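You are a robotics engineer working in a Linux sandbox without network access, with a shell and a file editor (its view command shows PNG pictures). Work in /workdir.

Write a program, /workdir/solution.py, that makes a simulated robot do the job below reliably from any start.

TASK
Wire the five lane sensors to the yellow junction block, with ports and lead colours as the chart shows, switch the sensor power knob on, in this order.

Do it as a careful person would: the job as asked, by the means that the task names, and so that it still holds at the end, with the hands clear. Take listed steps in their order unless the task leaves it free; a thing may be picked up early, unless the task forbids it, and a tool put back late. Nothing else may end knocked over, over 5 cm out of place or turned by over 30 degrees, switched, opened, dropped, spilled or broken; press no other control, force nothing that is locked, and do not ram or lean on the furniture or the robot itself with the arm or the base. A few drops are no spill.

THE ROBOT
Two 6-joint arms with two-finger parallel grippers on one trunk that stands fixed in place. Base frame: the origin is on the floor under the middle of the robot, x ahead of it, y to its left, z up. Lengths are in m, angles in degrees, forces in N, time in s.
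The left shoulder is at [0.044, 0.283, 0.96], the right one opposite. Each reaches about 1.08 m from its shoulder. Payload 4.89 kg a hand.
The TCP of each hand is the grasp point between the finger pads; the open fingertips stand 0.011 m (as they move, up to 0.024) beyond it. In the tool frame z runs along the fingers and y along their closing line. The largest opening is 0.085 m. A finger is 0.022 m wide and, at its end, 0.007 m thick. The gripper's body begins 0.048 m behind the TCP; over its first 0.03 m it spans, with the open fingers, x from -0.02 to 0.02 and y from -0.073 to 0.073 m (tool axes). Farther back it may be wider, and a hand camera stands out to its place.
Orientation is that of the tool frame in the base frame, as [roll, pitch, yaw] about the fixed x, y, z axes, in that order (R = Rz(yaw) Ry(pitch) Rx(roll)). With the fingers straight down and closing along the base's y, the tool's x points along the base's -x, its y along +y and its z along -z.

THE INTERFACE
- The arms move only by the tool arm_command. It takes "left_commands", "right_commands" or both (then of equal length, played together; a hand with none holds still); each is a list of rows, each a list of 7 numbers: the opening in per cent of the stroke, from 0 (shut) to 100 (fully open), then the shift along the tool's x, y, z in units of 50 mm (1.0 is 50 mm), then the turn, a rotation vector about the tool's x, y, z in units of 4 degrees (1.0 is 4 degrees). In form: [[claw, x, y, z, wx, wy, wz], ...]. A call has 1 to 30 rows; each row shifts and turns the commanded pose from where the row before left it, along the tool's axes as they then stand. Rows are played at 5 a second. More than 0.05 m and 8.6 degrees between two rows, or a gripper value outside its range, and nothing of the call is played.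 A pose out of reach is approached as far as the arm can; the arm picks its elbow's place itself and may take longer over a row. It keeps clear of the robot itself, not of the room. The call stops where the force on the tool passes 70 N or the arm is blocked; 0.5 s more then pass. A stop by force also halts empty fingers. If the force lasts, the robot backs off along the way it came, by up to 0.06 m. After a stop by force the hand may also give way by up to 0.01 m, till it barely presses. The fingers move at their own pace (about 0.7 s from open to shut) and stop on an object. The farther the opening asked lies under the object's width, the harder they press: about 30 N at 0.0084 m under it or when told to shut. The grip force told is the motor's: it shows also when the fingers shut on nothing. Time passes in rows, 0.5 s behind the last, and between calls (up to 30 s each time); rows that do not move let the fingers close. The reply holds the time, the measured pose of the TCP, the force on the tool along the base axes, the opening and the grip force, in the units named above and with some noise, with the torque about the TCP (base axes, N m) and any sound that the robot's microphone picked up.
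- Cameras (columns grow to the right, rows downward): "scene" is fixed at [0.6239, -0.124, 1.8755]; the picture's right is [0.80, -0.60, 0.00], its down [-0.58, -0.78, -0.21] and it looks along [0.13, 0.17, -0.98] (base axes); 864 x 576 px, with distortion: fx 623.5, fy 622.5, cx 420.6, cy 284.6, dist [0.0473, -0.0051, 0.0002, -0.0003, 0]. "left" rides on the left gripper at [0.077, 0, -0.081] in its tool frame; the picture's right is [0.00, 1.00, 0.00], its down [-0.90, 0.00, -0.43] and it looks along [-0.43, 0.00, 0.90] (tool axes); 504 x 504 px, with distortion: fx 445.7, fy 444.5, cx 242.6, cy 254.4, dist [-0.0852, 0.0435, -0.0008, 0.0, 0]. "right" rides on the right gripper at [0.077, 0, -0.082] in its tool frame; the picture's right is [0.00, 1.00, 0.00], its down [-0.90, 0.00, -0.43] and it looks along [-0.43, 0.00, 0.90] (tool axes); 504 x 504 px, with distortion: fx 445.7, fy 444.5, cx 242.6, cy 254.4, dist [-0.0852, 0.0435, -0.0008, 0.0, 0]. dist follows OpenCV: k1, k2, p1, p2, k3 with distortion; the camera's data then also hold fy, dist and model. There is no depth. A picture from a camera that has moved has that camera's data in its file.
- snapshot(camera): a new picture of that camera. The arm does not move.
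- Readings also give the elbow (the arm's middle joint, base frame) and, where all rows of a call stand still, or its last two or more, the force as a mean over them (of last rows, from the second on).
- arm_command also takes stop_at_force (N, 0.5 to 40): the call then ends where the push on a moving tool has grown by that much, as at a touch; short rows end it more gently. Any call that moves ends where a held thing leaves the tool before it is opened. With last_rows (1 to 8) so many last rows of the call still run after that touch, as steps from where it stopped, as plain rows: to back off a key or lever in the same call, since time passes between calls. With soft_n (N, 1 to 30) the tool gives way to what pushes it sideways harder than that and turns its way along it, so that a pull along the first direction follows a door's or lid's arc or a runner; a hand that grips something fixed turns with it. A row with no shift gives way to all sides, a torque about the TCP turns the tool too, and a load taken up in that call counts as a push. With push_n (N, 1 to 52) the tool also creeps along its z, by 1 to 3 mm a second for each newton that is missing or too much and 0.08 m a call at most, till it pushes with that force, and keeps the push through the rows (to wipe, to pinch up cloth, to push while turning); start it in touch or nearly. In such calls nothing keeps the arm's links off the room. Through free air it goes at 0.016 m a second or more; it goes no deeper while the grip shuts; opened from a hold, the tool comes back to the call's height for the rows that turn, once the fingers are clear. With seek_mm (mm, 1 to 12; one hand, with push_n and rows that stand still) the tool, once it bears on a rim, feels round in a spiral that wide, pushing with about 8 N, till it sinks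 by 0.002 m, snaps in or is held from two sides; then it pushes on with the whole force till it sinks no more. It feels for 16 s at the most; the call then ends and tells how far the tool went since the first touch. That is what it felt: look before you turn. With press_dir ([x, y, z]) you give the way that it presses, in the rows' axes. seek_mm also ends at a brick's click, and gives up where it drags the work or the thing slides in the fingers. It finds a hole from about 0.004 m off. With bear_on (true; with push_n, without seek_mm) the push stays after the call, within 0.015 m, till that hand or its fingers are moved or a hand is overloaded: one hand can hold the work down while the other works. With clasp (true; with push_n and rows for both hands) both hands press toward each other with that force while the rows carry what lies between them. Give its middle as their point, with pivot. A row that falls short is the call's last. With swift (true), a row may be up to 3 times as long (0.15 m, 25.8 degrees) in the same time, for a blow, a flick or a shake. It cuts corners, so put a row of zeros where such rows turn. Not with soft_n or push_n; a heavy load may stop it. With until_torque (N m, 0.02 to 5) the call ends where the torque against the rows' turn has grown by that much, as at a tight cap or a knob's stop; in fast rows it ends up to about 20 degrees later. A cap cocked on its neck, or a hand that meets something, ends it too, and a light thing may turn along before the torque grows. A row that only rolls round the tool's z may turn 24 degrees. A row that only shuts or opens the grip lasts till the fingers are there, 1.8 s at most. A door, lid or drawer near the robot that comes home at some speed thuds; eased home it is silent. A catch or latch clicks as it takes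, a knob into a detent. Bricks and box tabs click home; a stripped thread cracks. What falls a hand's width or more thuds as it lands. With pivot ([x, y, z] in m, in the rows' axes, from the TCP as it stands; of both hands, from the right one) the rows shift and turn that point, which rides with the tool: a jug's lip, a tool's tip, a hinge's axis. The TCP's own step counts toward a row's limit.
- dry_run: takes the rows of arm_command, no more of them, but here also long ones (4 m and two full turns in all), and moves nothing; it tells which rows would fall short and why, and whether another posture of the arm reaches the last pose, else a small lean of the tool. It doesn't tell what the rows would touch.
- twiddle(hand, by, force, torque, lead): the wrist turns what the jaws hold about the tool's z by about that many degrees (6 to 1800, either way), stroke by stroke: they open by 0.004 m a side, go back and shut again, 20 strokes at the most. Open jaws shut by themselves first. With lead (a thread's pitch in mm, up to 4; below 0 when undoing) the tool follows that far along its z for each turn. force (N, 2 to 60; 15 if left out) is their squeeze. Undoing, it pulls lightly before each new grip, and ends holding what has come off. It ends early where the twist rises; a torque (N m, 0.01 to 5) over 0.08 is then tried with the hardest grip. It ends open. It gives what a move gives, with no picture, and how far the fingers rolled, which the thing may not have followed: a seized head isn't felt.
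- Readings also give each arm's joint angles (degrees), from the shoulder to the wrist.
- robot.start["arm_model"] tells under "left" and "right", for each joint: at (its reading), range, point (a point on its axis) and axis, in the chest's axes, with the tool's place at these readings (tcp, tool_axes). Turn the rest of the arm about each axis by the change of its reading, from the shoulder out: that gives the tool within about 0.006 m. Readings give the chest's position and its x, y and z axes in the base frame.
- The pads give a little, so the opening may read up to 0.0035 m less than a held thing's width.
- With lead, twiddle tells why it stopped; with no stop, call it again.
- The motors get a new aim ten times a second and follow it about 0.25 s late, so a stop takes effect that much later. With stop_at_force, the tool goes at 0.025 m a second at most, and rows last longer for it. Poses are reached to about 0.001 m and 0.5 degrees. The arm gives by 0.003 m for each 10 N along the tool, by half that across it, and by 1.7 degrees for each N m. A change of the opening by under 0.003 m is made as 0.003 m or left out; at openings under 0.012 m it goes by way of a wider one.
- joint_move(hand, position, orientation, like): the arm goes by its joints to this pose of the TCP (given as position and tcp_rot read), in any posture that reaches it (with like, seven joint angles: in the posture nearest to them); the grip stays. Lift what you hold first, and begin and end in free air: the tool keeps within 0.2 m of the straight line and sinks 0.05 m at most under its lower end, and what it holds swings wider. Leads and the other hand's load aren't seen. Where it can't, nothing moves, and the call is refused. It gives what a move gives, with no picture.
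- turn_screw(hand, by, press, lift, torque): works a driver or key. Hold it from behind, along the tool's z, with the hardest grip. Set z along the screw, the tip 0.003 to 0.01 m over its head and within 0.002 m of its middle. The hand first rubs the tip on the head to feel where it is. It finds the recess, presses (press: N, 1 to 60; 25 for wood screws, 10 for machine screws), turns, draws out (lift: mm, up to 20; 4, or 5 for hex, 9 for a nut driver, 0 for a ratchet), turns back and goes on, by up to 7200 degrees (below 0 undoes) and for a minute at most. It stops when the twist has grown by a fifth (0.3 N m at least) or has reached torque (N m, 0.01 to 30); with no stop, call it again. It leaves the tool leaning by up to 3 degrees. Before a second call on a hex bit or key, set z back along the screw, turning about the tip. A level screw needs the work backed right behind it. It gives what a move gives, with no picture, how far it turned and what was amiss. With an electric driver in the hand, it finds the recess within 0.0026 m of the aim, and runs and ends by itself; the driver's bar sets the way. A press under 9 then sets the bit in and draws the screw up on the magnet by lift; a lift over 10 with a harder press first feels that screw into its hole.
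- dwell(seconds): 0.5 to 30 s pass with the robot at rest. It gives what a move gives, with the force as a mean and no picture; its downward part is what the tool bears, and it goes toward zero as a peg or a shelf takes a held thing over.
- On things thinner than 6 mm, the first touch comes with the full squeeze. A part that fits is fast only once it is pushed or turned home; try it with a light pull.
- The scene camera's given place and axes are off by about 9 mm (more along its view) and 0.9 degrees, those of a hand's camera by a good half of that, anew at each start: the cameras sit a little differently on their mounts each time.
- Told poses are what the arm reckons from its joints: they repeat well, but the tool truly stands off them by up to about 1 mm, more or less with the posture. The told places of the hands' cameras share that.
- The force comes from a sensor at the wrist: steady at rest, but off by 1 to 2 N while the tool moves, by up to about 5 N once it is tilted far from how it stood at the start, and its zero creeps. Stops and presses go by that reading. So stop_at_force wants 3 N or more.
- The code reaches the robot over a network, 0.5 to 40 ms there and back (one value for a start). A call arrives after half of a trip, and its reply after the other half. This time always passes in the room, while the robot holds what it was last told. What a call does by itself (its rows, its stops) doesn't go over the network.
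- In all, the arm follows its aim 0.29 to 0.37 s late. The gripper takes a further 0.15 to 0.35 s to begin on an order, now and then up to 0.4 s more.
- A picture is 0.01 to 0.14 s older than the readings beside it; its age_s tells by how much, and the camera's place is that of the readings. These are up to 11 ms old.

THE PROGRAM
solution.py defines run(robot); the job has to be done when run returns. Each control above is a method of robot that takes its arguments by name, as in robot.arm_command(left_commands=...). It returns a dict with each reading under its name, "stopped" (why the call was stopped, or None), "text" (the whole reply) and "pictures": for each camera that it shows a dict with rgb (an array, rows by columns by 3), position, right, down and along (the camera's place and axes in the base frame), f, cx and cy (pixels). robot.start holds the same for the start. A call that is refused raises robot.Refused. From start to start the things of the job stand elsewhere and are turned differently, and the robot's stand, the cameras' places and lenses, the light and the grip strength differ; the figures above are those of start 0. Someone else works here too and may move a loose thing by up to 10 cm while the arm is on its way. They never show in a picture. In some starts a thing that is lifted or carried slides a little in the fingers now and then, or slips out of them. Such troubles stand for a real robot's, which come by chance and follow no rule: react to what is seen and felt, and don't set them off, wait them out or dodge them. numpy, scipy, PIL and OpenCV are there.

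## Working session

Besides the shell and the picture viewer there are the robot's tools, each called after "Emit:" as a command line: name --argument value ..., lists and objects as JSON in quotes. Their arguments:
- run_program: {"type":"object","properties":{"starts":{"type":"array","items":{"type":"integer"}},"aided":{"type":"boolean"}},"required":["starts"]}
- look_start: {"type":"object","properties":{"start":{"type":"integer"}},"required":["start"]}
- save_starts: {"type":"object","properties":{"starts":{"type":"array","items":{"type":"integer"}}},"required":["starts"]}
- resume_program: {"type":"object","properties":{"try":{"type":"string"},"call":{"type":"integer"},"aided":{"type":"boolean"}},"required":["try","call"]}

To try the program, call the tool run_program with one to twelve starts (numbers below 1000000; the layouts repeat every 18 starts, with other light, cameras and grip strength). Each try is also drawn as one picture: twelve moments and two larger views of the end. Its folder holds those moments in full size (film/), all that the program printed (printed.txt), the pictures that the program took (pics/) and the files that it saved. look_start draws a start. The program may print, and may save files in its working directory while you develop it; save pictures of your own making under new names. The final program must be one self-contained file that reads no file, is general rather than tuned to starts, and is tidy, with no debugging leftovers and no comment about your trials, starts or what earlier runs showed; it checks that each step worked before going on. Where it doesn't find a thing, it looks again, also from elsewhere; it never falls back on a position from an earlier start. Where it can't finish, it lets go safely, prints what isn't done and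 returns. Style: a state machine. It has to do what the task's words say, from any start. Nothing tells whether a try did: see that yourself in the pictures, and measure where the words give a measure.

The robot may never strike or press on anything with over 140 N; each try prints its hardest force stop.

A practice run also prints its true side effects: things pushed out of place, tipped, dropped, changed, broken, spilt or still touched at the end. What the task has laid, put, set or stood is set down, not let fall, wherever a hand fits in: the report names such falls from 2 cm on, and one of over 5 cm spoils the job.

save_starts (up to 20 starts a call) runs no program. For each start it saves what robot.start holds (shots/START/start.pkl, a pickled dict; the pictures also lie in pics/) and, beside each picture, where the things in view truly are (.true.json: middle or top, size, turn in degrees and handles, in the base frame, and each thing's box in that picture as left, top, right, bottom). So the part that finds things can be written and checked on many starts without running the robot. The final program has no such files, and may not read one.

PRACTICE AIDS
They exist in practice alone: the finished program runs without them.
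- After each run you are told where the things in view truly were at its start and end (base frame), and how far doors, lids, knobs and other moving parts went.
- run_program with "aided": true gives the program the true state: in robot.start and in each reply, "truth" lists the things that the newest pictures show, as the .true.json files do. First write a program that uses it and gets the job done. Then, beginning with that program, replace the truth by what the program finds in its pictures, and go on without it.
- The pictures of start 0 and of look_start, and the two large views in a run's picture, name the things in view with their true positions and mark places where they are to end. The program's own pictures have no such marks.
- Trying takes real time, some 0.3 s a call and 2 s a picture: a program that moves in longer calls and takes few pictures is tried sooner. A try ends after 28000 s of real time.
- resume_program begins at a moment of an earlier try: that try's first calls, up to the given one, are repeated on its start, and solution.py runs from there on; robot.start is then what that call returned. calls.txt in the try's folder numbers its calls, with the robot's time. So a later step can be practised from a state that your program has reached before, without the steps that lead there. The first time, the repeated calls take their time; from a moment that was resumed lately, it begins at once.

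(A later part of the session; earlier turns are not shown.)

```bash
cd /workdir && cat dev/src/40_sight.py
```

```text
# ---------------------------------------------------------------------------------- leads and plugs

@dataclass(frozen=True, eq=False)
class Bench:
    """The two fixtures and the top that they stand on, whose edge lies depth before the ports."""

    block: Fixture
    rail: Fixture
    depth: float = 0.5

    @property
    def height(self):
        return (self.block.middle[2] + self.rail.middle[2]) / 2 - PORT_HEIGHT

    @property
    def knob(self):
        return self.block.to_base(np.array([KNOB_DEPTH, 0.0, KNOB_TOP]))

    @property
    def outwards(self):
        return -self.block.axes[:, 0]

    def distance(self, points):
        return np.minimum(self.block.distance(points), self.rail.distance(points))

    def in_front(self, points):
        """How far the points lie before the ports' plane."""
        return -self.block.to_local(points)[..., 0]

    def on_top(self, points, height):
        return points + (self.height + height - points[..., 2:]) * UP


class Sight(View):
    """A hand camera's picture of the bench, with a map of where each lead's colour shows."""

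    def __init__(self, picture, mount, hand, gap, bench):
        super().__init__(picture, mount)
        self.bench = bench
        self.unhidden, self.bare, off_block = np.ones((3, *self.rgb.shape[:2]), np.float32)
        for fixture in (bench.block, bench.rail):
            for box in fixture.boxes:
                self.paint(self.bare, fixture.corners(box), 0.0)
        self.paint(off_block, bench.block.corners(bench.block.boxes[0]), 0.0)
        off_block = cv2.erode(off_block, disc(2))
        for side in (-1, 1):
            for pair in itertools.pairwise(finger_sections(gap, side)):
                self.paint(self.unhidden, hand.to_base(np.vstack(pair)), 0.0)
        self.bare *= self.unhidden
        columns, rows = self.rgb.shape[1::-1]
        rays = self.rays(grid(np.linspace(0, rows, 32), np.linspace(0, columns, 32))[:, ::-1])
        ground = self.origin + rays * ((bench.height - self.origin[2]) / np.minimum(rays[:, 2:], -0.01))
        self.bare *= cv2.resize(bench.in_front(ground).reshape(32, 32), (columns, rows)) < bench.depth
        balanced = white_balanced(self.rgb, self.bare > 0)
        self.level = balanced.mean(2)
        self.colours = hue_maps(balanced)
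        self.colours["grey"] = self.grey_map(balanced)
        self.colours["yellow"] *= off_block
        self.known = dict.fromkeys(COLOURS, self.unhidden) | {"yellow": off_block * self.unhidden, "grey": self.bare}
        self.dark = ramp(self.level, 0.55, 0.3)

    def grey_map(self, balanced):
        """The grey lead is a little bluer than the bench around it."""
        blueness = np.log(blur(balanced, 0.8) + 0.05) @ np.float32([-0.5, -0.5, 1.0])
        strong = cv2.dilate(sum(self.colours.values()), disc(2))
        plain = self.bare * (strong < 0.1) * ramp(self.level, 0.5, 0.7)
        shrink = 0.004 * self.focal[0] / (self.origin[2] - self.bench.height)
        weight, around = plain, 0.0
        for _ in range(3):
            small = cv2.resize(np.dstack([blueness * weight, weight]), None, fx=1 / shrink, fy=1 / shrink,
                               interpolation=cv2.INTER_AREA)
            total, share = cv2.split(cv2.resize(blur(small, 4.0), blueness.shape[::-1]))
            around = total / (share + 1e-3)
            weight = plain * ramp(blueness - around, 0.025, 0.01)
        others = np.maximum(cv2.dilate(self.colours["blue"], disc(2)), sum(self.colours.values()))
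        return ramp(blueness - around, 0.02, 0.055) * ramp(others, 0.2, 0.05) * ramp(self.level, 0.2, 0.35) * self.bare


def silhouettes(plug, origin, rays):
    """How far each ray runs inside the plug's coloured part, its nut and its black tip, as seen
    from the origin, and where along the plug it passes."""
    offset = plug.front - origin
    side = np.cross(plug.axis, rays)
    sine, cosine = np.linalg.norm(side, axis=1) + 1e-6, rays @ plug.axis
    aside = np.abs(side @ offset) / sine
    along = (cosine * (rays @ offset) - plug.axis @ offset) / sine ** 2

    def chord(radius):
        return cosine / sine * np.sqrt(np.maximum(radius ** 2 - aside ** 2, 0.0))

    def cylinder(radius, back, front):
        return np.minimum(radius - aside, sine * (np.abs(chord(radius)) + np.minimum(along - back, front - along)))

    thick = cylinder(BODY_RADIUS, BODY_BACK, 0.0)
    on_body = (NUT_BACK - along + chord(BODY_RADIUS)) * sine
    relief = cylinder(np.interp(along, [RELIEF_BACK, BODY_BACK], RELIEF_RADII[::-1]), 2 * RELIEF_BACK, BODY_BACK + 0.004)
    coloured = np.maximum(np.minimum(thick, on_body), relief)
    return coloured, np.minimum(thick, -on_body), cylinder(TIP_RADIUS, 0.0, TIP_END), along


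class Evidence:
    """The pixels of one sight around a plug, to compare the plug's model with."""

    def __init__(self, sight, plug, margin):
        outline = plug.at(np.array([RELIEF_BACK, TIP_END]))[:, None] + 0.016 * grid([-1, 1], [-1, 1], [-1, 1])
        corners = np.clip(sight.project(outline).reshape(-1, 2), 0, np.array(sight.rgb.shape[1::-1]) - 1).astype(int)
        pixel = max(sight.depth(plug.middle), 0.05) / sight.focal[0]
        stride = max(1, int(0.0007 / pixel))
        pixels = grid(*(np.arange(low, high + 1, stride) for low, high in zip(corners.min(0), corners.max(0))))
        rays = unit(sight.rays(pixels))
        coloured, nut, tip, along = silhouettes(plug, sight.origin, rays)
        near = (np.max([coloured, nut, tip], axis=0) > -margin) & (along > RELIEF_BACK)
        at = pixels[near, 1], pixels[near, 0]
        covered = sum(sight.colours[colour][at] for colour in HUES if colour != plug.colour)
        self.origin, self.rays, self.softness = sight.origin, rays[near], 0.6 * pixel + 0.04 * margin
        self.colour, self.dark = sight.colours[plug.colour][at], sight.dark[at]
        self.weights = sight.known[plug.colour][at] * (1.0 - covered) * (along[near] < 0.0)
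        self.tip_weights = sight.bare[at] * (1.0 - covered) * (along[near] > 0.0) * (nut[near] < -0.001)
        self.area = (pixel * stride) ** 2

    def expected(self, plug):
        coloured, _, tip, _ = silhouettes(plug, self.origin, self.rays)
        return 0.5 + 0.5 * np.tanh(np.array([coloured, tip]) / (2 * self.softness))

    def misfit(self, plug):
        coloured, tip = self.expected(plug)
        errors = [(coloured - self.colour) * self.weights, 0.7 * (tip - self.dark) * self.tip_weights]
        return np.concatenate(errors) * np.sqrt(self.area) / 0.001

    def tallies(self, plug):
        """In square centimetres: where colour and model agree, where either is, dark tip, whole tip."""
        coloured, tip = self.expected(plug)
        return 1e4 * self.area * np.array([np.minimum(coloured, self.colour) @ self.weights,
                                           np.maximum(coloured, self.colour) @ self.weights,
                                           (tip * self.dark) @ self.tip_weights, tip @ self.tip_weights])


def fit_plug(guess, sights, spread):
    """The plug that best explains the sights, scored from 0 to 1. spread tells how far it may be
    from the guess: along itself, aside, upwards, in yaw and in pitch."""
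    side = unit(np.cross(UP, guess.axis))
    frame = np.array([guess.axis, side, np.cross(guess.axis, side)])

    def placed(values):
        shift, turn = np.split(values * spread, [3])
        axis = heading(*turn) @ frame
        return replace(guess, front=guess.middle + shift @ frame + (guess.front - guess.middle) @ guess.axis * axis, axis=axis)

    values = np.zeros(5)
    for margin in (0.007, 0.004):
        evidence = [Evidence(sight, placed(values), margin) for sight in sights]
        values = least_squares(lambda v: np.concatenate([e.misfit(placed(v)) for e in evidence] + [v]), values,
                               method="lm", ftol=1e-3, max_nfev=120).x
    plug = placed(values)
    agreed, either, dark, tip = sum(e.tallies(plug) for e in evidence)
    plug.score = agreed / max(either, 2.2) * (0.6 + 0.4 * min(1.0, (dark + 0.15) / (0.6 * tip + 0.15)))
    return plug


def find_plugs(sight, colour):
    """The plugs of a colour that lie on the bench."""
    bench, shown = sight.bench, sight.colours[colour]
    thickness = blur(shown, 0.0035 * sight.focal[0] / (sight.origin[2] - bench.height))
    spots = peaks(thickness, 8, 0.5)[:, ::-1]
    if not len(spots):
        return []
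    middles = sight.on_plane(spots, (bench.height + BODY_RADIUS) * UP, UP)
    middles = middles[(bench.distance(middles) > 0.003) & (bench.in_front(middles) > -0.07)]
    axes = heading(np.arange(0.0, 360.0, 10.0))
    plugs = []
    for middle in middles[:8]:
        if any(plug.distance(middle) < 0.004 for plug in plugs):
            continue
        line = middle + np.array([-0.026, -0.02, -0.014, 0.015, 0.02, 0.025, 0.029])[:, None, None] * axes
        colours, dark = sight.sample(shown, line), sight.sample(sight.dark * sight.bare, line[-2:])
        axis = axes[np.argmax(colours[:3].mean(0) - 0.5 * colours[3:].mean(0) + dark.mean(0))]
        plug = fit_plug(Plug(colour, middle - (NUT_BACK + BODY_BACK) / 2 * axis, axis), [sight], LYING)
        if plug.score > LEAST_SCORE and plug.distance(middle) < 0.0:
            plugs.append(plug)
    return plugs


def raise_plug(plug, above, sights):
    """The plug found in the sight from above, moved along that line of sight to where the
    other sights show it too, and fitted to all of them."""
    ray = (above.origin - plug.middle) / (above.origin - plug.middle)[2]
    guesses = [replace(plug, front=plug.front + height * ray) for height in np.arange(0.0, 0.05, 0.004)]
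    body = np.linspace(BODY_BACK, NUT_BACK, 9)
    shown = [sum(sight.sample(blur(sight.colours[plug.colour], 6.0), np.array([g.at(body) for g in guesses])).mean(1)
                 for sight in sights) - 0.01 * np.arange(len(guesses))]
    return fit_plug(guesses[np.argmax(shown)], sights, ANYHOW)


def trace_lead(sight, plug, length):
    """Points along a plug's lead, a centimetre apart, as far as it can be followed."""
    shown = blur(sight.colours[plug.colour], 1.5)
    point, yaw, trail = plug.at(RELIEF_BACK), plug.yaw + 180.0, []
    bends = np.arange(-32.0, 33.0, 2.0)
    for _ in range(int(length / 0.01)):
        ahead = point + np.multiply.outer(np.arange(0.004, 0.026, 0.003), heading(yaw + bends))
        seen = sight.sample(shown, ahead).mean(0) - (bends / 80.0) ** 2
        if seen.max() < 0.15:
            break
        yaw += bends[seen.argmax()]
        point = point + 0.01 * heading(yaw)
        point[2] = max(point[2] - 0.0015, sight.bench.height + CORD_RADIUS)
        trail.append(point)
    return np.array(trail).reshape(-1, 3)


def bench_depth(sight):
    """How far before the ports the bright top ends, or None if the sight doesn't show that."""
    bench = sight.bench
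    depths = np.arange(0.12, 0.6, 0.002)
    across = bench.block.to_local(sight.origin)[1] + np.linspace(-0.12, 0.12, 25)
    level = np.median(sight.sample(sight.level, bench.block.to_base(grid(-depths, across, [0.0]))).reshape(-1, 25), axis=1)
    falls = (level[:-8] - level[8:]) * (level[8:] > 0.0)
    return float(depths[np.argmax(falls > 0.8 * falls.max()) + 4]) if falls.max() > 0.15 else None


def knob_pointer(view, bench):
    """The angle from the ports' inward direction to the white mark on the knob, or None."""
    angles = np.arange(-45.0, 136.0, 1.0)
    along, aside = heading(bench.block.yaw + angles), heading(bench.block.yaw + angles + 90.0)
    white = white_balanced(view.rgb).min(2)
    line = bench.knob + np.multiply.outer(np.linspace(0.009, 0.014, 6), along)
    left, middle, right = (view.sample(white, line + offset * aside).mean(0) for offset in (0.003, 0.0, -0.003))
    ridge = middle - np.maximum(left, right)
    return float(angles[ridge.argmax()]) if ridge.max() > 0.2 else None
```

```bash
cd /workdir && cat dev/src/50_arm.py dev/src/60_plan.py
```

```text
# ---------------------------------------------------------------------------------- the arms

class Link:
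    """The connection to the robot. It keeps the newest readings and the sounds heard."""

    def __init__(self, robot):
        self.robot = robot
        self.readings = dict(robot.start)
        self.heard = []

    def command(self, **arguments):
        reply = self.robot.arm_command(**arguments)
        self.readings.update(reply)
        self.heard += re.findall(r"snap|pop|click", str(reply.get("heard", "")))
        return reply["stopped"]

    def picture(self, camera):
        return self.robot.snapshot(camera=camera)["pictures"][camera]

    def take_sound(self, sound):
        """Whether the sound was heard since this was last asked."""
        was_heard = sound in self.heard
        self.heard = [other for other in self.heard if other != sound]
        return was_heard


class Arm:
    """One arm with its gripper and its camera."""

    def __init__(self, link, side):
        self.link, self.side = link, side
        self.mount = np.zeros(6)
        self.opening = STROKE
        model = link.readings["arm_model"][side]
        points, axes = np.array(model["point"]), np.array(model["axis"])
        normal = unit(np.cross(UP, np.cross(axes[1], UP)))
        self.base = np.array(link.readings["chest position"]) + points[0] @ np.array(link.readings["chest axes"])
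        self.span = np.linalg.norm(np.cross(np.diff(points[[1, 3, 4]], axis=0), normal), axis=1).sum()
        self.offset = (points[6] - points[0]) @ normal
        self.wrist = abs((points[6] - points[5]) @ axes[5])
        self.length = abs((points[5] - model["tcp"]) @ axes[6])

    def reading(self, name):
        return self.link.readings[f"{self.side}_{name}"]

    @property
    def gap(self):
        return self.reading("finger_gap")

    @property
    def pose(self):
        axes = Rotation.from_euler("xyz", self.reading("tcp_rot"), degrees=True).as_matrix()
        yaw, roll, back = Rotation.from_matrix(axes * [-1.0, 1.0, -1.0]).as_euler("ZXY", degrees=True)
        return Pose(self.reading("position") + TIP_REACH * axes[:, 2], yaw, -back, roll)

    def reaches(self, pose, spare=0.015):
        fingers = pose.axes[:, 2]
        joint = pose.tcp - self.length * fingers - self.base
        plane = bearing(joint) - np.degrees(np.arcsin(np.clip(self.offset / np.hypot(*joint[:2]), -1.0, 1.0)))
        normal = heading(plane + 90.0)
        stretch = np.linalg.norm(joint - self.offset * normal - self.wrist * unit(np.cross(fingers, normal)))
        return 0.25 < stretch < self.span - spare and abs(pose.yaw - plane) < 165.0 and abs(pose.yaw) < 176.0

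    def rows(self, poses, step):
        path = [self.pose]
        for pose in poses:
            start = path[-1]
            turn = np.linalg.norm([pose.yaw - start.yaw, pose.lean - start.lean, pose.roll - start.roll])
            count = int(np.ceil(max(np.linalg.norm(pose.tcp - start.tcp) / step, turn / 6.5, 1.0)))
            path += [start.towards(pose, (index + 1) / count) for index in range(count)]
        return [[*(b.tcp - a.tcp) @ a.axes / 0.05, *Rotation.from_matrix(a.axes.T @ b.axes).as_rotvec(degrees=True) / 4.0]
                for a, b in itertools.pairwise(path)]

    def play(self, rows, **options):
        """Play the rows at the present opening; tell why they were stopped, if they were."""
        rows = [[100.0 * self.opening / STROKE, *map(float, row)] for row in rows]
        for first in range(0, len(rows), 30):
            stopped = self.link.command(**{f"{self.side}_commands": rows[first:first + 30]}, **options)
            if stopped:
                return stopped
        return None

    def go(self, *poses, step=0.04, guard=None, tolerance=0.004):
        """Move through the poses, with a guard slowly and only up to that force; tell whether
        the hand got there."""
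        options = {"stop_at_force": guard} if guard else {}
        for _ in range(3):
            if self.play(self.rows(poses, step) + STILL * (0 if guard else 2), **options):
                return False
            if np.linalg.norm(self.pose.point - poses[-1].point) < tolerance:
                return True
            poses = poses[-1:]
        return False

    def grip(self, opening):
        self.opening = opening
        self.play(STILL * 4)

    def press(self, direction):
        """Feel for the hole and push what is held into it."""
        self.play(STILL * 8, push_n=20.0, seek_mm=5.0, press_dir=(direction @ self.pose.axes).tolist())

    def picture(self):
        return self.link.picture(self.side)

    def look(self, bench):
        return Sight(self.picture(), self.mount, self.pose, self.gap, bench)


# ---------------------------------------------------------------------------------- planning

@dataclass(frozen=True, eq=False)
class End:
    """One end of a lead: its colour, its port, and the arm that serves that port."""

    colour: str
    fixture: Fixture
    name: str
    arm: Arm

    def __str__(self):
        return f"the {self.colour} lead at {'sensor' if self.name in DIGITS else 'junction port'} {self.name}"

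    @property
    def seated(self):
        return Plug(self.colour, self.fixture.port(self.name), self.fixture.axes[:, 0])

    def seating_pose(self, held):
        """The pose that seats a plug held like that (in tool axes), or None if it is out of reach."""
        lean = np.degrees(np.arctan2(held.axis[2], -held.axis[0]))
        for roll in (0.0, 8.0, -8.0, 16.0, -16.0, 22.0, -22.0, 28.0, -28.0):
            hand = Pose(np.zeros(3), self.fixture.yaw, lean, roll)
            pose = hand.shifted(self.seated.front - hand.to_base(held.front))
            if self.arm.reaches(pose.shifted(0.01 * self.seated.axis)):
                return pose
        return None

    def covers(self, plug):
        """Whether the lead, once it is in this port, may come to lie over the plug."""
        depth, aside, _ = self.fixture.to_local(plug.middle) - self.fixture.to_local(self.seated.front)
        inwards = -aside if self.name in DIGITS else aside
        return -0.04 < inwards < 0.06 - depth and inwards < 0.2


def in_hand(plug, pose):
    return replace(plug, front=(plug.front - pose.point) @ pose.axes, axis=plug.axis @ pose.axes)


def in_base(held, pose):
    return replace(held, front=pose.to_base(held.front), axis=pose.axes @ held.axis)


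class Surroundings:
    """What is in the way of the fingers near one plug, as far as some sights tell."""

    def __init__(self, plug, sights, others):
        self.plug, self.sights, self.bench = plug, sights, sights[0].bench
        self.others = [other for other in others if np.linalg.norm(other.middle - plug.middle) < 0.3]
        self.maps = [self.foreign(sight) for sight in sights]

    def foreign(self, sight):
        """Per pixel: whether it shows another lead, and whether it shows that there is none."""
        lead = sum(shown for colour, shown in sight.colours.items() if colour not in (self.plug.colour, "grey"))
        grey = sight.colours["grey"] * (self.plug.colour != "grey")
        nut = self.plug.at(np.array([NUT_BACK - 0.002, TIP_END]))[:, None] + 0.007 * grid([-1, 1], [-1, 1], [-1, 1])
        sight.paint(grey, nut.reshape(-1, 3), 0.0)
        taken = (lead + grey > 0.5) * sight.unhidden
        return np.dstack([taken, sight.bare * (1.0 - taken)]).astype(np.float32)

    def taken(self, points):
        """Which points lie in another lead: some sight shows one there and none shows free air."""
        shown = np.array([sight.sample(both, points) for sight, both in zip(self.sights, self.maps)]) > 0.5
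        return shown[..., 0].any(0) & ~shown[..., 1].any(0)

    def crowding(self, pose, gap):
        """How many samples of the space that the fingers go through lie in other leads."""
        across = np.arange(0.0, gap / 2 + PAD_THICKNESS + 0.001, 0.003)
        points = pose.to_base(grid(np.linspace(-0.011, 0.011, 8), np.append(across, -across[1:]), -np.arange(0.0, 0.045, 0.003)))
        points = points[self.plug.distance(points) > 0.001]
        height = points[:, 2] - self.bench.height
        flat = self.bench.on_top(points[height < 2 * CORD_RADIUS], CORD_RADIUS)
        under = np.linalg.norm(np.cross(flat - self.plug.front, self.plug.axis), axis=1) < BODY_RADIUS + 0.002
        return np.count_nonzero(self.taken(np.vstack([flat[~under], points[height > 4 * CORD_RADIUS]])))

    def fits(self, pose, gap):
        """Whether the hand keeps clear of the bench, the fixtures and the other plugs."""
        points = pose.to_base(hand_points(gap))
        return (points[:, 2].min() > self.bench.height + 0.0006 and self.bench.distance(points).min() > 0.0015
                and all(other.distance(points).min() > 0.001 for other in self.others))

    def best_pose(self, arm, offers, gap):
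        """Of the offers (cost, pose), the cheapest that the hand can take, crowding included."""
        best = (np.inf, None)
        for cost, pose in sorted(offers, key=lambda offer: offer[0]):
            if cost >= best[0]:
                break
            if arm.reaches(pose) and self.fits(pose, gap):
                best = min(best, (cost + self.crowding(pose, gap), pose), key=lambda offer: offer[0])
        return best


def plan_pinch(end, around):
    """The cost and the pose of the best grip on a plug, from which it can be put into its port."""
    plug, offers = around.plug, []
    pitch = np.degrees(np.arcsin(plug.axis[2]))
    for lean in (0.0, 8.0, 16.0):
        level = Pose(plug.middle, plug.yaw, lean + pitch)
        if end.seating_pose(in_hand(plug, level)) is None:
            continue
        for roll in (0.0, 8.0, -8.0, 14.0, -14.0, 20.0, -20.0, 26.0, -26.0):
            hand = Pose(np.zeros(3), plug.yaw, lean + pitch, roll)
            for along, depth in itertools.product((-0.0175, -0.0205, -0.025), (0.005, 0.0036, 0.0024, 0.001, -0.0005)):
                cost = (abs(lean - 8.0) / 16.0 + abs(roll) / 12.0 + abs(along + 0.0205) / 0.008
                        + (0.005 - depth) / 0.002 + 3.0 * (depth < FIRM_DEPTH))
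                offers.append((cost, hand.shifted(plug.at(along) + depth * hand.axes[:, 2])))
    return around.best_pose(end.arm, offers, PLUG_OPENING)


def plan_lead_pinch(arm, around, trail):
    """The cost and the pose of the best grip on the lead behind a plug."""
    offers = []
    for index in range(1, len(trail) - 1):
        yaw = float(bearing(trail[index - 1] - trail[index + 1]))
        for roll, turn in itertools.product((0.0, 10.0, -10.0), (0.0, 180.0)):
            height = 0.001 + (LEAD_OPENING / 2 + PAD_THICKNESS) * abs(np.sin(np.radians(roll)))
            pose = Pose(around.bench.on_top(trail[index], height), wrap(yaw + turn), 0.0, roll)
            offers.append((0.7 * index + abs(roll) / 3.0 + turn / 60.0, pose))
    return around.best_pose(arm, offers, LEAD_OPENING)


def plan_clearing(end, around, hand, ends):
    """The pose to which a hand that holds a plug, or its lead, should go to lay it in the clear."""
    bench, plug = around.bench, around.plug
    held = in_hand(plug, hand)
    outwards = end.fixture.yaw + (90.0 if end.name in DIGITS else -90.0)
    footprint = grid(np.arange(RELIEF_BACK, TIP_END, 0.004), np.arange(-0.03, 0.031, 0.004))
    best = (np.inf, None)
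    for shift, turn in itertools.product(grid(*[np.arange(-0.12, 0.121, 0.02)] * 2, [0.0]), (0.0, 25.0, -25.0)):
        pose = replace(hand, point=hand.point + shift, yaw=hand.yaw + turn)
        laid = in_base(held, pose)
        cost = (25.0 * np.linalg.norm(shift) + 25.0 * max(shift @ plug.axis, 0.0) + abs(turn) / 40.0
                + max(abs(wrap(laid.yaw - outwards)) - 45.0, 0.0) / 20.0 + 3.0 * (np.linalg.norm(shift) < 0.03)
                + sum(other.covers(laid) for other in ends))
        if cost >= best[0] or not 0.075 < bench.in_front(laid.middle) < bench.depth - 0.05:
            continue
        zone = bench.on_top(laid.front + footprint @ heading([laid.yaw, laid.yaw + 90.0]), CORD_RADIUS)
        seen = np.any([sight.sample(sight.bare, zone) > 0.5 for sight in around.sights], axis=0)
        cost += np.count_nonzero(around.taken(zone)) / 3.0 + 5.0 * np.mean(~seen)
        if cost < best[0] and end.arm.reaches(pose) and around.fits(pose.shifted(0.003 * UP), PLUG_OPENING):
            best = (cost, pose)
    return best[1]
```

```bash
cd /workdir && cat dev/src/70_job.py
```

```text
# ---------------------------------------------------------------------------------- the job

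class State(Enum):
    LOCATE = auto()
    READ_CHART = auto()
    SURVEY = auto()
    SEARCH = auto()
    CHOOSE = auto()
    EXAMINE = auto()
    PINCH = auto()
    CARRY = auto()
    INSERT = auto()
    INSPECT = auto()
    LAY_DOWN = auto()
    DRAW_CLEAR = auto()
    RESEAT = auto()
    VERIFY = auto()
    SWITCH_ON = auto()
    GIVE_UP = auto()
    PARK = auto()
    DONE = auto()


class Job:
    """The state machine. Each state is a method that returns the next state."""

    def __init__(self, robot):
        self.link = Link(robot)
        self.left, self.right = Arm(self.link, "left"), Arm(self.link, "right")
        self.bench = None
        self.ends = []
        self.seated = set()
        self.loose = {}
        self.sights = []
        self.tries = Counter()
        self.hindered = Counter()
        self.end = self.around = self.hand = self.held = None
        self.powered = False
        self.trouble = None

    def run(self):
        state = State.LOCATE
        while state is not State.DONE:
            self.tries[state] += 1
            try:
                state = getattr(self, state.name.lower())()
            except self.link.robot.Refused as refusal:
                self.trouble = f"the robot refused a call: {refusal}"
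                state = {State.GIVE_UP: State.PARK, State.PARK: State.DONE}.get(state, State.GIVE_UP)
        self.report()

    def report(self):
        if self.trouble:
            print(f"Stopped: {self.trouble}.")
        if not self.ends:
            print("Not done: no lead is plugged in.")
        for end in self.ends:
            if end not in self.seated:
                print(f"Not done: {end}.")
        print("All five sensors are wired and the power is on." if self.powered else "Not done: the power is not on.")

    def fail(self, trouble):
        self.trouble = trouble
        return State.GIVE_UP

    # ------------------------------------------------------------------------------ shared moves

    @property
    def arm(self):
        return self.end.arm

    @property
    def open_ends(self):
        return [end for end in self.ends if end not in self.seated]

    def other_plugs(self, end):
        return [other.seated for other in self.seated] + [plug for other, plug in self.loose.items() if other is not end]

    def travel(self, arm, pose):
        """Take an empty hand to a pose, crossing over above the fixtures."""
        def lifted(low):
            return low.shifted(max(self.bench.height + TRAVEL_HEIGHT - low.point[2], 0.0) * UP)
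        return arm.go(lifted(arm.pose), lifted(pose), pose)

    def back_off(self, arm, distance):
        arm.go(arm.pose.shifted(-distance * arm.pose.axes[:, 2]), step=0.015)

    def let_go(self, arm):
        arm.grip(max(arm.gap, 0.004) + 0.009)
        self.back_off(arm, 0.055)

    def stand_by(self, arm):
        """Take a hand to where it is out of the way and overlooks its half of the leads."""
        fixture, aside = (self.bench.rail, 0.13) if arm is self.left else (self.bench.block, -0.14)
        arm.opening = arm.opening if arm.pose.point[2] < self.bench.height + 0.04 else STROKE
        return self.travel(arm, Pose(fixture.to_base(np.array([-0.25, aside, 0.39])), fixture.yaw))

    def view(self, arm, target, distance, **attitude):
        """Look at a point, if the arm can get there without touching anything; else None."""
        pose = Pose.looking_at(target, distance, **attitude)
        points = pose.to_base(hand_points(arm.opening))
        clear = self.bench.distance(points).min() > 0.015 and points[:, 2].min() > self.bench.height + 0.06
        if clear and arm.reaches(pose) and self.travel(arm, pose):
            return arm.look(self.bench)
        return None

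    # ------------------------------------------------------------------------------ getting to know the bench

    def locate(self):
        """Find the block and the sensor rail, and calibrate each hand's camera on one of them."""
        if self.tries[State.LOCATE] > 3:
            return self.fail("the junction block and the sensors weren't both found")
        cameras = ("scene", "right", "left")
        for block in (found for camera in cameras for found in block_candidates(View(self.link.picture(camera)))):
            rail = Fixture(DIGITS, 0.065, RAIL_BOXES, block.middle + 0.36 * block.axes[:, 1], block.yaw)
            self.bench = Bench(block, rail)
            self.stand_by(self.left)
            block = self.measure(self.right, block, (0.0, 0.05, -0.05))
            if block is None:
                continue
            self.bench = Bench(block, replace(rail, middle=block.middle + 0.36 * block.axes[:, 1], yaw=block.yaw))
            self.stand_by(self.right)
            rail = self.measure(self.left, self.bench.rail, (0.0, 0.08, -0.06, 0.16, 0.24))
            if rail is not None:
                self.bench = Bench(block, rail)
                return State.READ_CHART
        for arm, side in ((self.left, 1.0), (self.right, -1.0)):
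            arm.go(replace(arm.pose.shifted([-0.04, 0.08 * side, 0.04]), lean=10.0 * self.tries[State.LOCATE]))
        return State.LOCATE

    def measure(self, arm, guess, offsets):
        """The fixture placed by its rings, seen from several sides, or None."""
        for offset in offsets:
            moved = replace(guess, middle=guess.middle + offset * guess.axes[:, 1])
            self.travel(arm, Pose.looking_at(moved.middle, 0.32, moved.yaw, 15.0))
            pictures = [arm.picture()]
            fixture = match_rings(View(pictures[0]), moved)
            if fixture is None:
                continue
            for yaw, lean, distance, aside in ((35, 30, 0.2, 0.0), (0, 40, 0.18, 0.07), (-35, 30, 0.2, 0.0), (0, 10, 0.21, -0.07)):
                arm.go(Pose.looking_at(fixture.middle + aside * fixture.axes[:, 1], distance, fixture.yaw + yaw, lean))
                pictures.append(arm.picture())
            mount = np.zeros(6)
            for _ in range(2):
                sightings = [sight_rings(View(picture, mount), fixture) for picture in pictures]
                fixture, mount, error = adjust(fixture, [seen for seen in sightings if len(seen[1])], mount)
            if error < 0.6 and sum(len(seen[1]) > 1 for seen in sightings) >= 4:
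                arm.mount = mount
                return fixture
        return None

    def chart_pictures(self):
        self.stand_by(self.left)
        yield self.link.picture("scene")
        block = self.bench.block
        for arm, aside, yaw in ((self.right, 0.1, 0.0), (self.left, 0.25, 0.0), (self.right, -0.05, 0.0),
                                (self.left, 0.2, -25.0), (self.right, 0.15, 25.0), (self.left, 0.4, 0.0)):
            target = block.to_base(np.array([0.25, aside, 0.15]))
            self.travel(arm, Pose.looking_at(target, 0.55, block.yaw + yaw, 30.0, above_middle=5.0))
            yield arm.picture()
            self.stand_by(arm)

    def read_chart(self):
        for picture in self.chart_pictures():
            chart = read_chart(picture["rgb"])
            if chart:
                for colour, (sensor, port) in chart.items():
                    self.ends += [End(colour, self.bench.rail, sensor, self.left), End(colour, self.bench.block, port, self.right)]
                return State.SURVEY
        return self.fail("the chart couldn't be read")

    # ------------------------------------------------------------------------------ finding the next plug

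    def survey(self):
        """Overlook the bench with both hands and note where the loose plugs lie."""
        if self.link.take_sound("pop") or not self.open_ends:
            return State.VERIFY
        if self.tries[State.SURVEY] > 45:
            return self.fail("too many tries were needed")
        for arm in (self.left, self.right):
            if arm.pose.point[2] < self.bench.height + 0.37 or arm.pose.lean > 5.0:
                self.stand_by(arm)
        self.sights = [arm.look(self.bench) for arm in (self.left, self.right)]
        if self.tries[State.SURVEY] == 1:
            depths = [depth for depth in map(bench_depth, self.sights) if depth]
            self.bench = replace(self.bench, depth=min(depths, default=self.bench.depth))
        self.note_plugs()
        return State.CHOOSE if self.loose else State.SEARCH

    def loose_plugs(self, sight, colour):
        seated = [end.seated.middle - sight.origin for end in self.seated if end.colour == colour]
        return [plug for plug in find_plugs(sight, colour)
                if all(np.linalg.norm(np.cross(middle, unit(plug.middle - sight.origin))) > 0.012 for middle in seated)]

    def note_plugs(self):
        """Give each open end the loose plug of its colour that suits it best."""
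        self.loose = {}
        for colour in COLOURS:
            ends, plugs = [end for end in self.open_ends if end.colour == colour], []
            found = [plug for sight in self.sights if ends for plug in self.loose_plugs(sight, colour)]
            for plug in sorted(found, key=lambda plug: -plug.score):
                if len(plugs) < len(ends) and all(np.linalg.norm(plug.middle - other.middle) > 0.04 for other in plugs):
                    plugs.append(plug)
            if plugs:
                ways = [[np.sum((plug.middle - end.fixture.middle) ** 2) for plug in plugs] for end in ends]
                self.loose.update((ends[row], plugs[column]) for row, column in zip(*linear_sum_assignment(ways)))

    def search(self):
        """Look for missing plugs from nearer and from other sides."""
        for arm in dict.fromkeys(end.arm for end in self.open_ends):
            fixture, outwards = (self.bench.rail, 1.0) if arm is self.left else (self.bench.block, -1.0)
            for depth, aside, lean in ((0.08, 0.1, -10), (0.08, -0.12, -10), (0.2, 0.3, 0), (0.3, 0.1, 25), (0.3, -0.15, 25), (0.0, 0.3, 0)):
                target = fixture.to_base(np.array([-depth, outwards * aside, 0.0]))
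                sight = self.view(arm, target, 0.33, yaw=fixture.yaw, lean=lean, above_middle=5.0)
                if sight is not None:
                    self.sights.append(sight)
                    self.note_plugs()
                    if self.loose:
                        self.stand_by(arm)
                        return State.CHOOSE
            self.stand_by(arm)
        if self.tries[State.SEARCH] > 2:
            return self.fail("a plug wasn't found")
        return State.VERIFY

    def choose(self):
        """Take the plug that is easiest to grip and whose lead will be least in the way."""
        def cost(end):
            around = Surroundings(self.loose[end], self.sights, self.other_plugs(end))
            covered = sum(end.covers(plug) for other, plug in self.loose.items() if other is not end)
            outer = abs((end.seated.front - (self.bench.block.middle + self.bench.rail.middle) / 2) @ end.fixture.axes[:, 1])
            return min(plan_pinch(end, around)[0], 15.0) / 5.0 + 6.0 * covered + 15.0 * outer + 3.0 * self.hindered[end]

        self.end = min(self.loose, key=cost)
        self.tries[self.end] += 1
        return State.EXAMINE if self.tries[self.end] <= 12 else self.fail(f"{self.end} didn't succeed")

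    def examine(self):
        """Look closely at the chosen plug and at what lies around it, and settle on a grip."""
        arm, end = self.arm, self.end
        plug, above = self.look_from_above(self.loose[end])
        if plug is None:
            self.hindered[end] += 1
            return State.SURVEY
        sights = [above]
        self.around = Surroundings(plug, sights, self.other_plugs(end))
        cost, self.hand = plan_pinch(end, self.around)
        if self.hand is not None and self.around.crowding(self.hand, PLUG_OPENING + 0.008):
            for roll in (38.0, -38.0):
                sight = self.view(arm, plug.middle, 0.22, yaw=arm.pose.yaw, lean=0.0, roll=roll, above_middle=10.0)
                sights += [sight] if sight else []
            plug = raise_plug(plug, above, sights) if len(sights) > 1 else plug
            self.around = Surroundings(plug, sights, self.other_plugs(end))
            cost, self.hand = plan_pinch(end, self.around)
        if cost < HARDEST_GRIP and self.hindered[end] < 4:
            return State.PINCH
        self.hindered[end] += 1
        return State.DRAW_CLEAR if self.hindered[end] > 1 or self.hand is None or len(self.loose) == 1 else State.SURVEY

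    def look_from_above(self, plug):
        """The plug as a close look shows it, and that sight; the look follows a plug that has moved."""
        arm = self.arm
        arm.opening = 0.06
        for _ in range(3):
            yaw = float(np.clip(plug.yaw, -135.0, 135.0))
            attitudes = ({"yaw": yaw, "lean": -5.0, "roll": roll, "above_middle": 14.0} for roll in (0.0, 12.0, -12.0, 25.0, -25.0))
            sight = next(filter(None, (self.view(arm, plug.middle, 0.24, **attitude) for attitude in attitudes)), None)
            found = self.loose_plugs(sight, plug.colour) if sight else []
            if not found:
                break
            expected, plug = plug, max(found, key=lambda seen: seen.score - 2.0 * np.linalg.norm(seen.middle - plug.middle))
            if np.linalg.norm(plug.middle - expected.middle) < 0.035:
                self.loose[self.end] = plug
                return plug, sight
        return None, None

    # ------------------------------------------------------------------------------ plugging it in

    def hover(self, pose, opening):
        self.arm.opening = opening
        return self.travel(self.arm, pose.shifted(-HOVER * pose.axes[:, 2]))

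    def descend(self, pose):
        """Lower the open fingers to the pose; tell whether they got down."""
        self.arm.go(pose.shifted(-0.008 * pose.axes[:, 2]), step=0.005, guard=4.0, tolerance=0.0015)
        if np.linalg.norm(self.arm.pose.point - pose.point) < 0.011:
            self.arm.go(pose, step=0.003, guard=4.0)
        return np.linalg.norm(self.arm.pose.point - pose.point) < 0.0018

    def pinch(self):
        """Check the plug once more from just above it, then grip it."""
        arm, end = self.arm, self.end
        self.hover(self.hand, PLUG_OPENING)
        sights = [*self.around.sights, arm.look(self.bench)]
        plug = raise_plug(self.around.plug, sights[0], sights)
        if min(plug.score, fit_plug(plug, sights[-1:], FIXED).score) < LEAST_SCORE:
            self.hindered[end] += 1
            return State.SURVEY
        self.around = Surroundings(plug, sights, self.other_plugs(end))
        cost, self.hand = plan_pinch(end, self.around)
        if cost >= HARDEST_GRIP:
            self.hindered[end] += 1
            return State.SURVEY
        arm.go(self.hand.shifted(-HOVER * self.hand.axes[:, 2]), step=0.02)
        if self.descend(self.hand):
            self.held = in_hand(plug, arm.pose)
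            arm.grip(0.0)
            self.held.front[1] = self.held.axis[1] = 0.0
            if self.holds_plug():
                return State.CARRY if self.firmly_held() else State.LAY_DOWN
        self.hindered[end] += 2
        arm.grip(PLUG_OPENING)
        self.back_off(arm, HOVER)
        return State.SURVEY

    def holds_plug(self):
        return 0.012 < self.arm.gap < 0.0162

    def firmly_held(self):
        """Whether the plug sits deep and straight enough between the pads to be pushed home."""
        lean = np.degrees(np.arctan2(self.held.axis[2], -self.held.axis[0]))
        along = -self.held.front @ self.held.axis
        return -self.held.at(along)[2] > 0.0014 and -0.031 < along < -0.0145 and -6.0 < lean < 35.0

    def check_hold(self):
        """Look at the held plug and note a slide; tell whether it is still there."""
        pose = self.arm.pose
        seen = fit_plug(in_base(self.held, pose), [self.arm.look(self.bench)], GRIPPED)
        marks = np.array([BODY_BACK, TIP_END])
        if seen.score > 0.6 and np.linalg.norm(in_hand(seen, pose).at(marks) - self.held.at(marks), axis=1).max() > 0.003:
            self.held = in_hand(seen, pose)
        return self.holds_plug()

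    def carrying_poses(self, goal):
        """From here to the goal: away from the fixtures, up, and across above the seated leads."""
        start = self.arm.pose

        def carried(pose, height):
            middle = in_base(self.held, pose).middle
            outwards = max(CARRY_DISTANCE - self.bench.in_front(middle), 0.0) * self.bench.outwards
            return pose.shifted(outwards + (self.bench.height + height - middle[2]) * UP)

        return [start.shifted(-0.012 * start.axes[:, 2]), carried(start, CARRY_HEIGHT), carried(goal, CARRY_HEIGHT)]

    def carry(self):
        seating = self.end.seating_pose(self.held)
        if seating is None:
            return State.LAY_DOWN
        arrived = self.arm.go(*self.carrying_poses(seating), step=0.005, guard=6.0)
        if not self.check_hold():
            return self.lost()
        if arrived and self.firmly_held():
            return State.INSERT
        self.hindered[self.end] += 1
        return State.LAY_DOWN

    def lost(self):
        self.held = None
        self.let_go(self.arm)
        return State.SURVEY

    def insert(self):
        """Set the tip before the port, feel for the hole and push till the plug snaps in."""
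        arm, inwards = self.arm, self.end.seated.axis
        for miss in (0.0, 0.003, -0.003):
            seating = self.end.seating_pose(self.held)
            if seating is None or not self.firmly_held():
                break
            before = seating.shifted(miss * UP - (TIP_END + 0.004) * inwards)
            arm.go(before.shifted(0.012 * UP - 0.008 * inwards), before, step=0.005, guard=6.0, tolerance=0.0015)
            if self.holds_plug() and np.linalg.norm(arm.pose.point - before.point) < 0.004:
                self.link.take_sound("snap")
                arm.press(inwards)
                if self.link.take_sound("snap") or (arm.pose.point - seating.point) @ inwards > -0.002:
                    self.held = None
                    self.let_go(arm)
                    return State.INSPECT
            if self.holds_plug():
                arm.go(arm.pose.shifted(-0.015 * inwards), *self.carrying_poses(seating)[2:], step=0.005, guard=12.0)
            if not self.check_hold():
                return self.lost()
        self.hindered[self.end] += 1
        return State.LAY_DOWN

    def standing_out(self, end, sight):
        """How far the plug stands out of its port, or None if the sight doesn't show it there."""
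        plug = fit_plug(replace(end.seated, front=end.seated.at(-0.002)), [sight], SOCKETED)
        return float((end.seated.front - plug.front) @ end.seated.axis) if plug.score > 0.4 else None

    def look_at_port(self, end):
        """How far the plug stands out, from the first of several looks that shows it, or None."""
        for lean, roll in ((0.0, 0.0), (0.0, 18.0), (0.0, -18.0), (12.0, 25.0), (12.0, -25.0)):
            sight = self.view(end.arm, end.seated.middle, 0.24, yaw=end.fixture.yaw, lean=lean, roll=roll, above_middle=12.0)
            distance = self.standing_out(end, sight) if sight else None
            if distance is not None:
                return distance
        return None

    def judge(self, end, distance):
        """Note whether the end is seated; tell whether it only wants another push."""
        self.seated.discard(end)
        if distance is not None and distance < HOME:
            self.seated.add(end)
        return distance is not None and distance >= HOME

    def inspect(self):
        self.arm.opening = 0.06
        if self.judge(self.end, self.look_at_port(self.end)):
            return State.RESEAT
        self.hindered[self.end] = 0
        return State.SURVEY

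    def reseat(self):
        """Grip a plug that hangs in its port and push it home."""
        arm, end = self.arm, self.end
        self.tries[end] += 1
        if self.tries[end] > 12:
            return self.fail(f"{end} doesn't go home")
        plug = fit_plug(end.seated, [arm.look(self.bench)], SOCKETED)
        hand = Pose(np.zeros(3), end.fixture.yaw, 12.0)
        self.held = in_hand(plug, hand.shifted(plug.at(-0.0215) + 0.005 * hand.axes[:, 2]))
        pose = end.seating_pose(self.held).shifted(plug.front - end.seated.front)
        self.hover(pose, PLUG_OPENING + 0.003)
        if self.descend(pose):
            arm.grip(0.0)
            if self.holds_plug():
                arm.press(end.seated.axis)
        self.held = None
        self.let_go(arm)
        return State.INSPECT

    # ------------------------------------------------------------------------------ making room

    def lay_down(self):
        """Put the held plug on a clear spot, to take it anew."""
        arm, bench = self.arm, self.bench
        plug = in_base(self.held, arm.pose)
        pitch = np.degrees(np.arcsin(plug.axis[2]))
        level = replace(arm.pose, lean=arm.pose.lean - pitch, roll=0.0)
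        low = level.shifted((bench.height + BODY_RADIUS - in_base(self.held, level).middle[2]) * UP)
        around = Surroundings(in_base(self.held, low), self.sights, self.other_plugs(self.end))
        goal = plan_clearing(self.end, around, low, [end for end in self.ends if end is not self.end]) or low
        if arm.go(*self.carrying_poses(goal), step=0.005, guard=6.0):
            arm.go(goal.shifted(0.001 * UP), step=0.005, guard=4.0)
        elif self.holds_plug():
            arm.go(replace(arm.pose, point=bench.on_top(arm.pose.point, 0.005)), step=0.005, guard=4.0)
        return self.lost()

    def draw_clear(self):
        """Pinch the lead behind a plug that the fingers can't get at, and draw the plug to a clear spot."""
        arm, end = self.arm, self.end
        self.hindered[end] = 0
        plug = self.around.plug
        behind = self.view(arm, plug.at(-0.1), 0.26, yaw=float(np.clip(plug.yaw, -135.0, 135.0)), lean=-8.0, above_middle=10.0)
        sights = [*([behind] if behind else []), *self.around.sights]
        around = Surroundings(plug, sights, self.other_plugs(end))
        cost, hand = plan_lead_pinch(arm, around, trace_lead(sights[0], plug, 0.22))
        if hand is None:
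            self.hindered[end] = 2
            return State.SURVEY
        self.hover(hand, LEAD_OPENING)
        if self.descend(hand):
            arm.grip(0.0)
            around = Surroundings(plug, self.sights, self.other_plugs(end))
            goal = plan_clearing(end, around, hand, [other for other in self.ends if other is not end])
            if goal and 0.0005 < arm.gap < 0.006:
                arm.go(hand.shifted(0.02 * UP), goal.shifted(0.02 * UP), goal.shifted(0.004 * UP), step=0.005, guard=5.0)
        return self.lost()

    # ------------------------------------------------------------------------------ finishing

    def verify(self):
        """See that every plug that was put in is still home."""
        if self.tries[State.VERIFY] > 12:
            return self.fail("the plugs don't stay in")
        for arm in (self.left, self.right):
            self.stand_by(self.right if arm is self.left else self.left)
            for end in sorted((end for end in self.ends if end in self.seated and end.arm is arm), key=lambda end: end.name):
                if self.judge(end, self.look_at_port(end)):
                    self.end = end
                    return State.RESEAT
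        return State.SURVEY if self.open_ends else State.SWITCH_ON

    def switch_on(self):
        """Turn the knob till its mark points to ON."""
        arm, bench = self.right, self.bench
        arm.opening = 0.06
        sight = self.view(arm, bench.knob, 0.2, yaw=bench.block.yaw + 20.0, lean=15.0, above_middle=5.0)
        pointer = knob_pointer(sight, bench) if sight else None
        clicked = self.link.take_sound("click")
        if clicked if pointer is None else abs(pointer) < (20.0 if clicked else 4.0):
            self.powered = True
            return State.PARK
        if self.tries[State.SWITCH_ON] > 4:
            return self.fail("the knob didn't go to ON")
        start = 90.0 if pointer is None or pointer > 75.0 else pointer
        for lean in (25.0, 30.0, 35.0, 40.0):
            point = bench.knob - (0.015 - (lean - 25.0) / 10000.0) * UP
            poses = [Pose(point, bench.block.yaw + angle, lean) for angle in (start, -2.0)]
            if all(arm.reaches(pose, 0.005) for pose in poses):
                break
        arm.opening = 0.03
        self.travel(arm, poses[0].shifted(0.04 * UP))
        if arm.go(poses[0], step=0.005, guard=5.0, tolerance=0.0015):
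            arm.grip(0.0)
            if 0.008 < arm.gap < 0.016:
                arm.go(poses[1], step=0.002)
        arm.grip(0.03)
        arm.go(arm.pose.shifted(0.04 * UP), step=0.015)
        return State.SWITCH_ON

    def give_up(self):
        if self.held is not None:
            self.lay_down()
        return State.PARK

    def park(self):
        for arm in (self.left, self.right):
            if self.bench is not None:
                self.stand_by(arm)
        return State.DONE


def run(robot):
    Job(robot).run()
```

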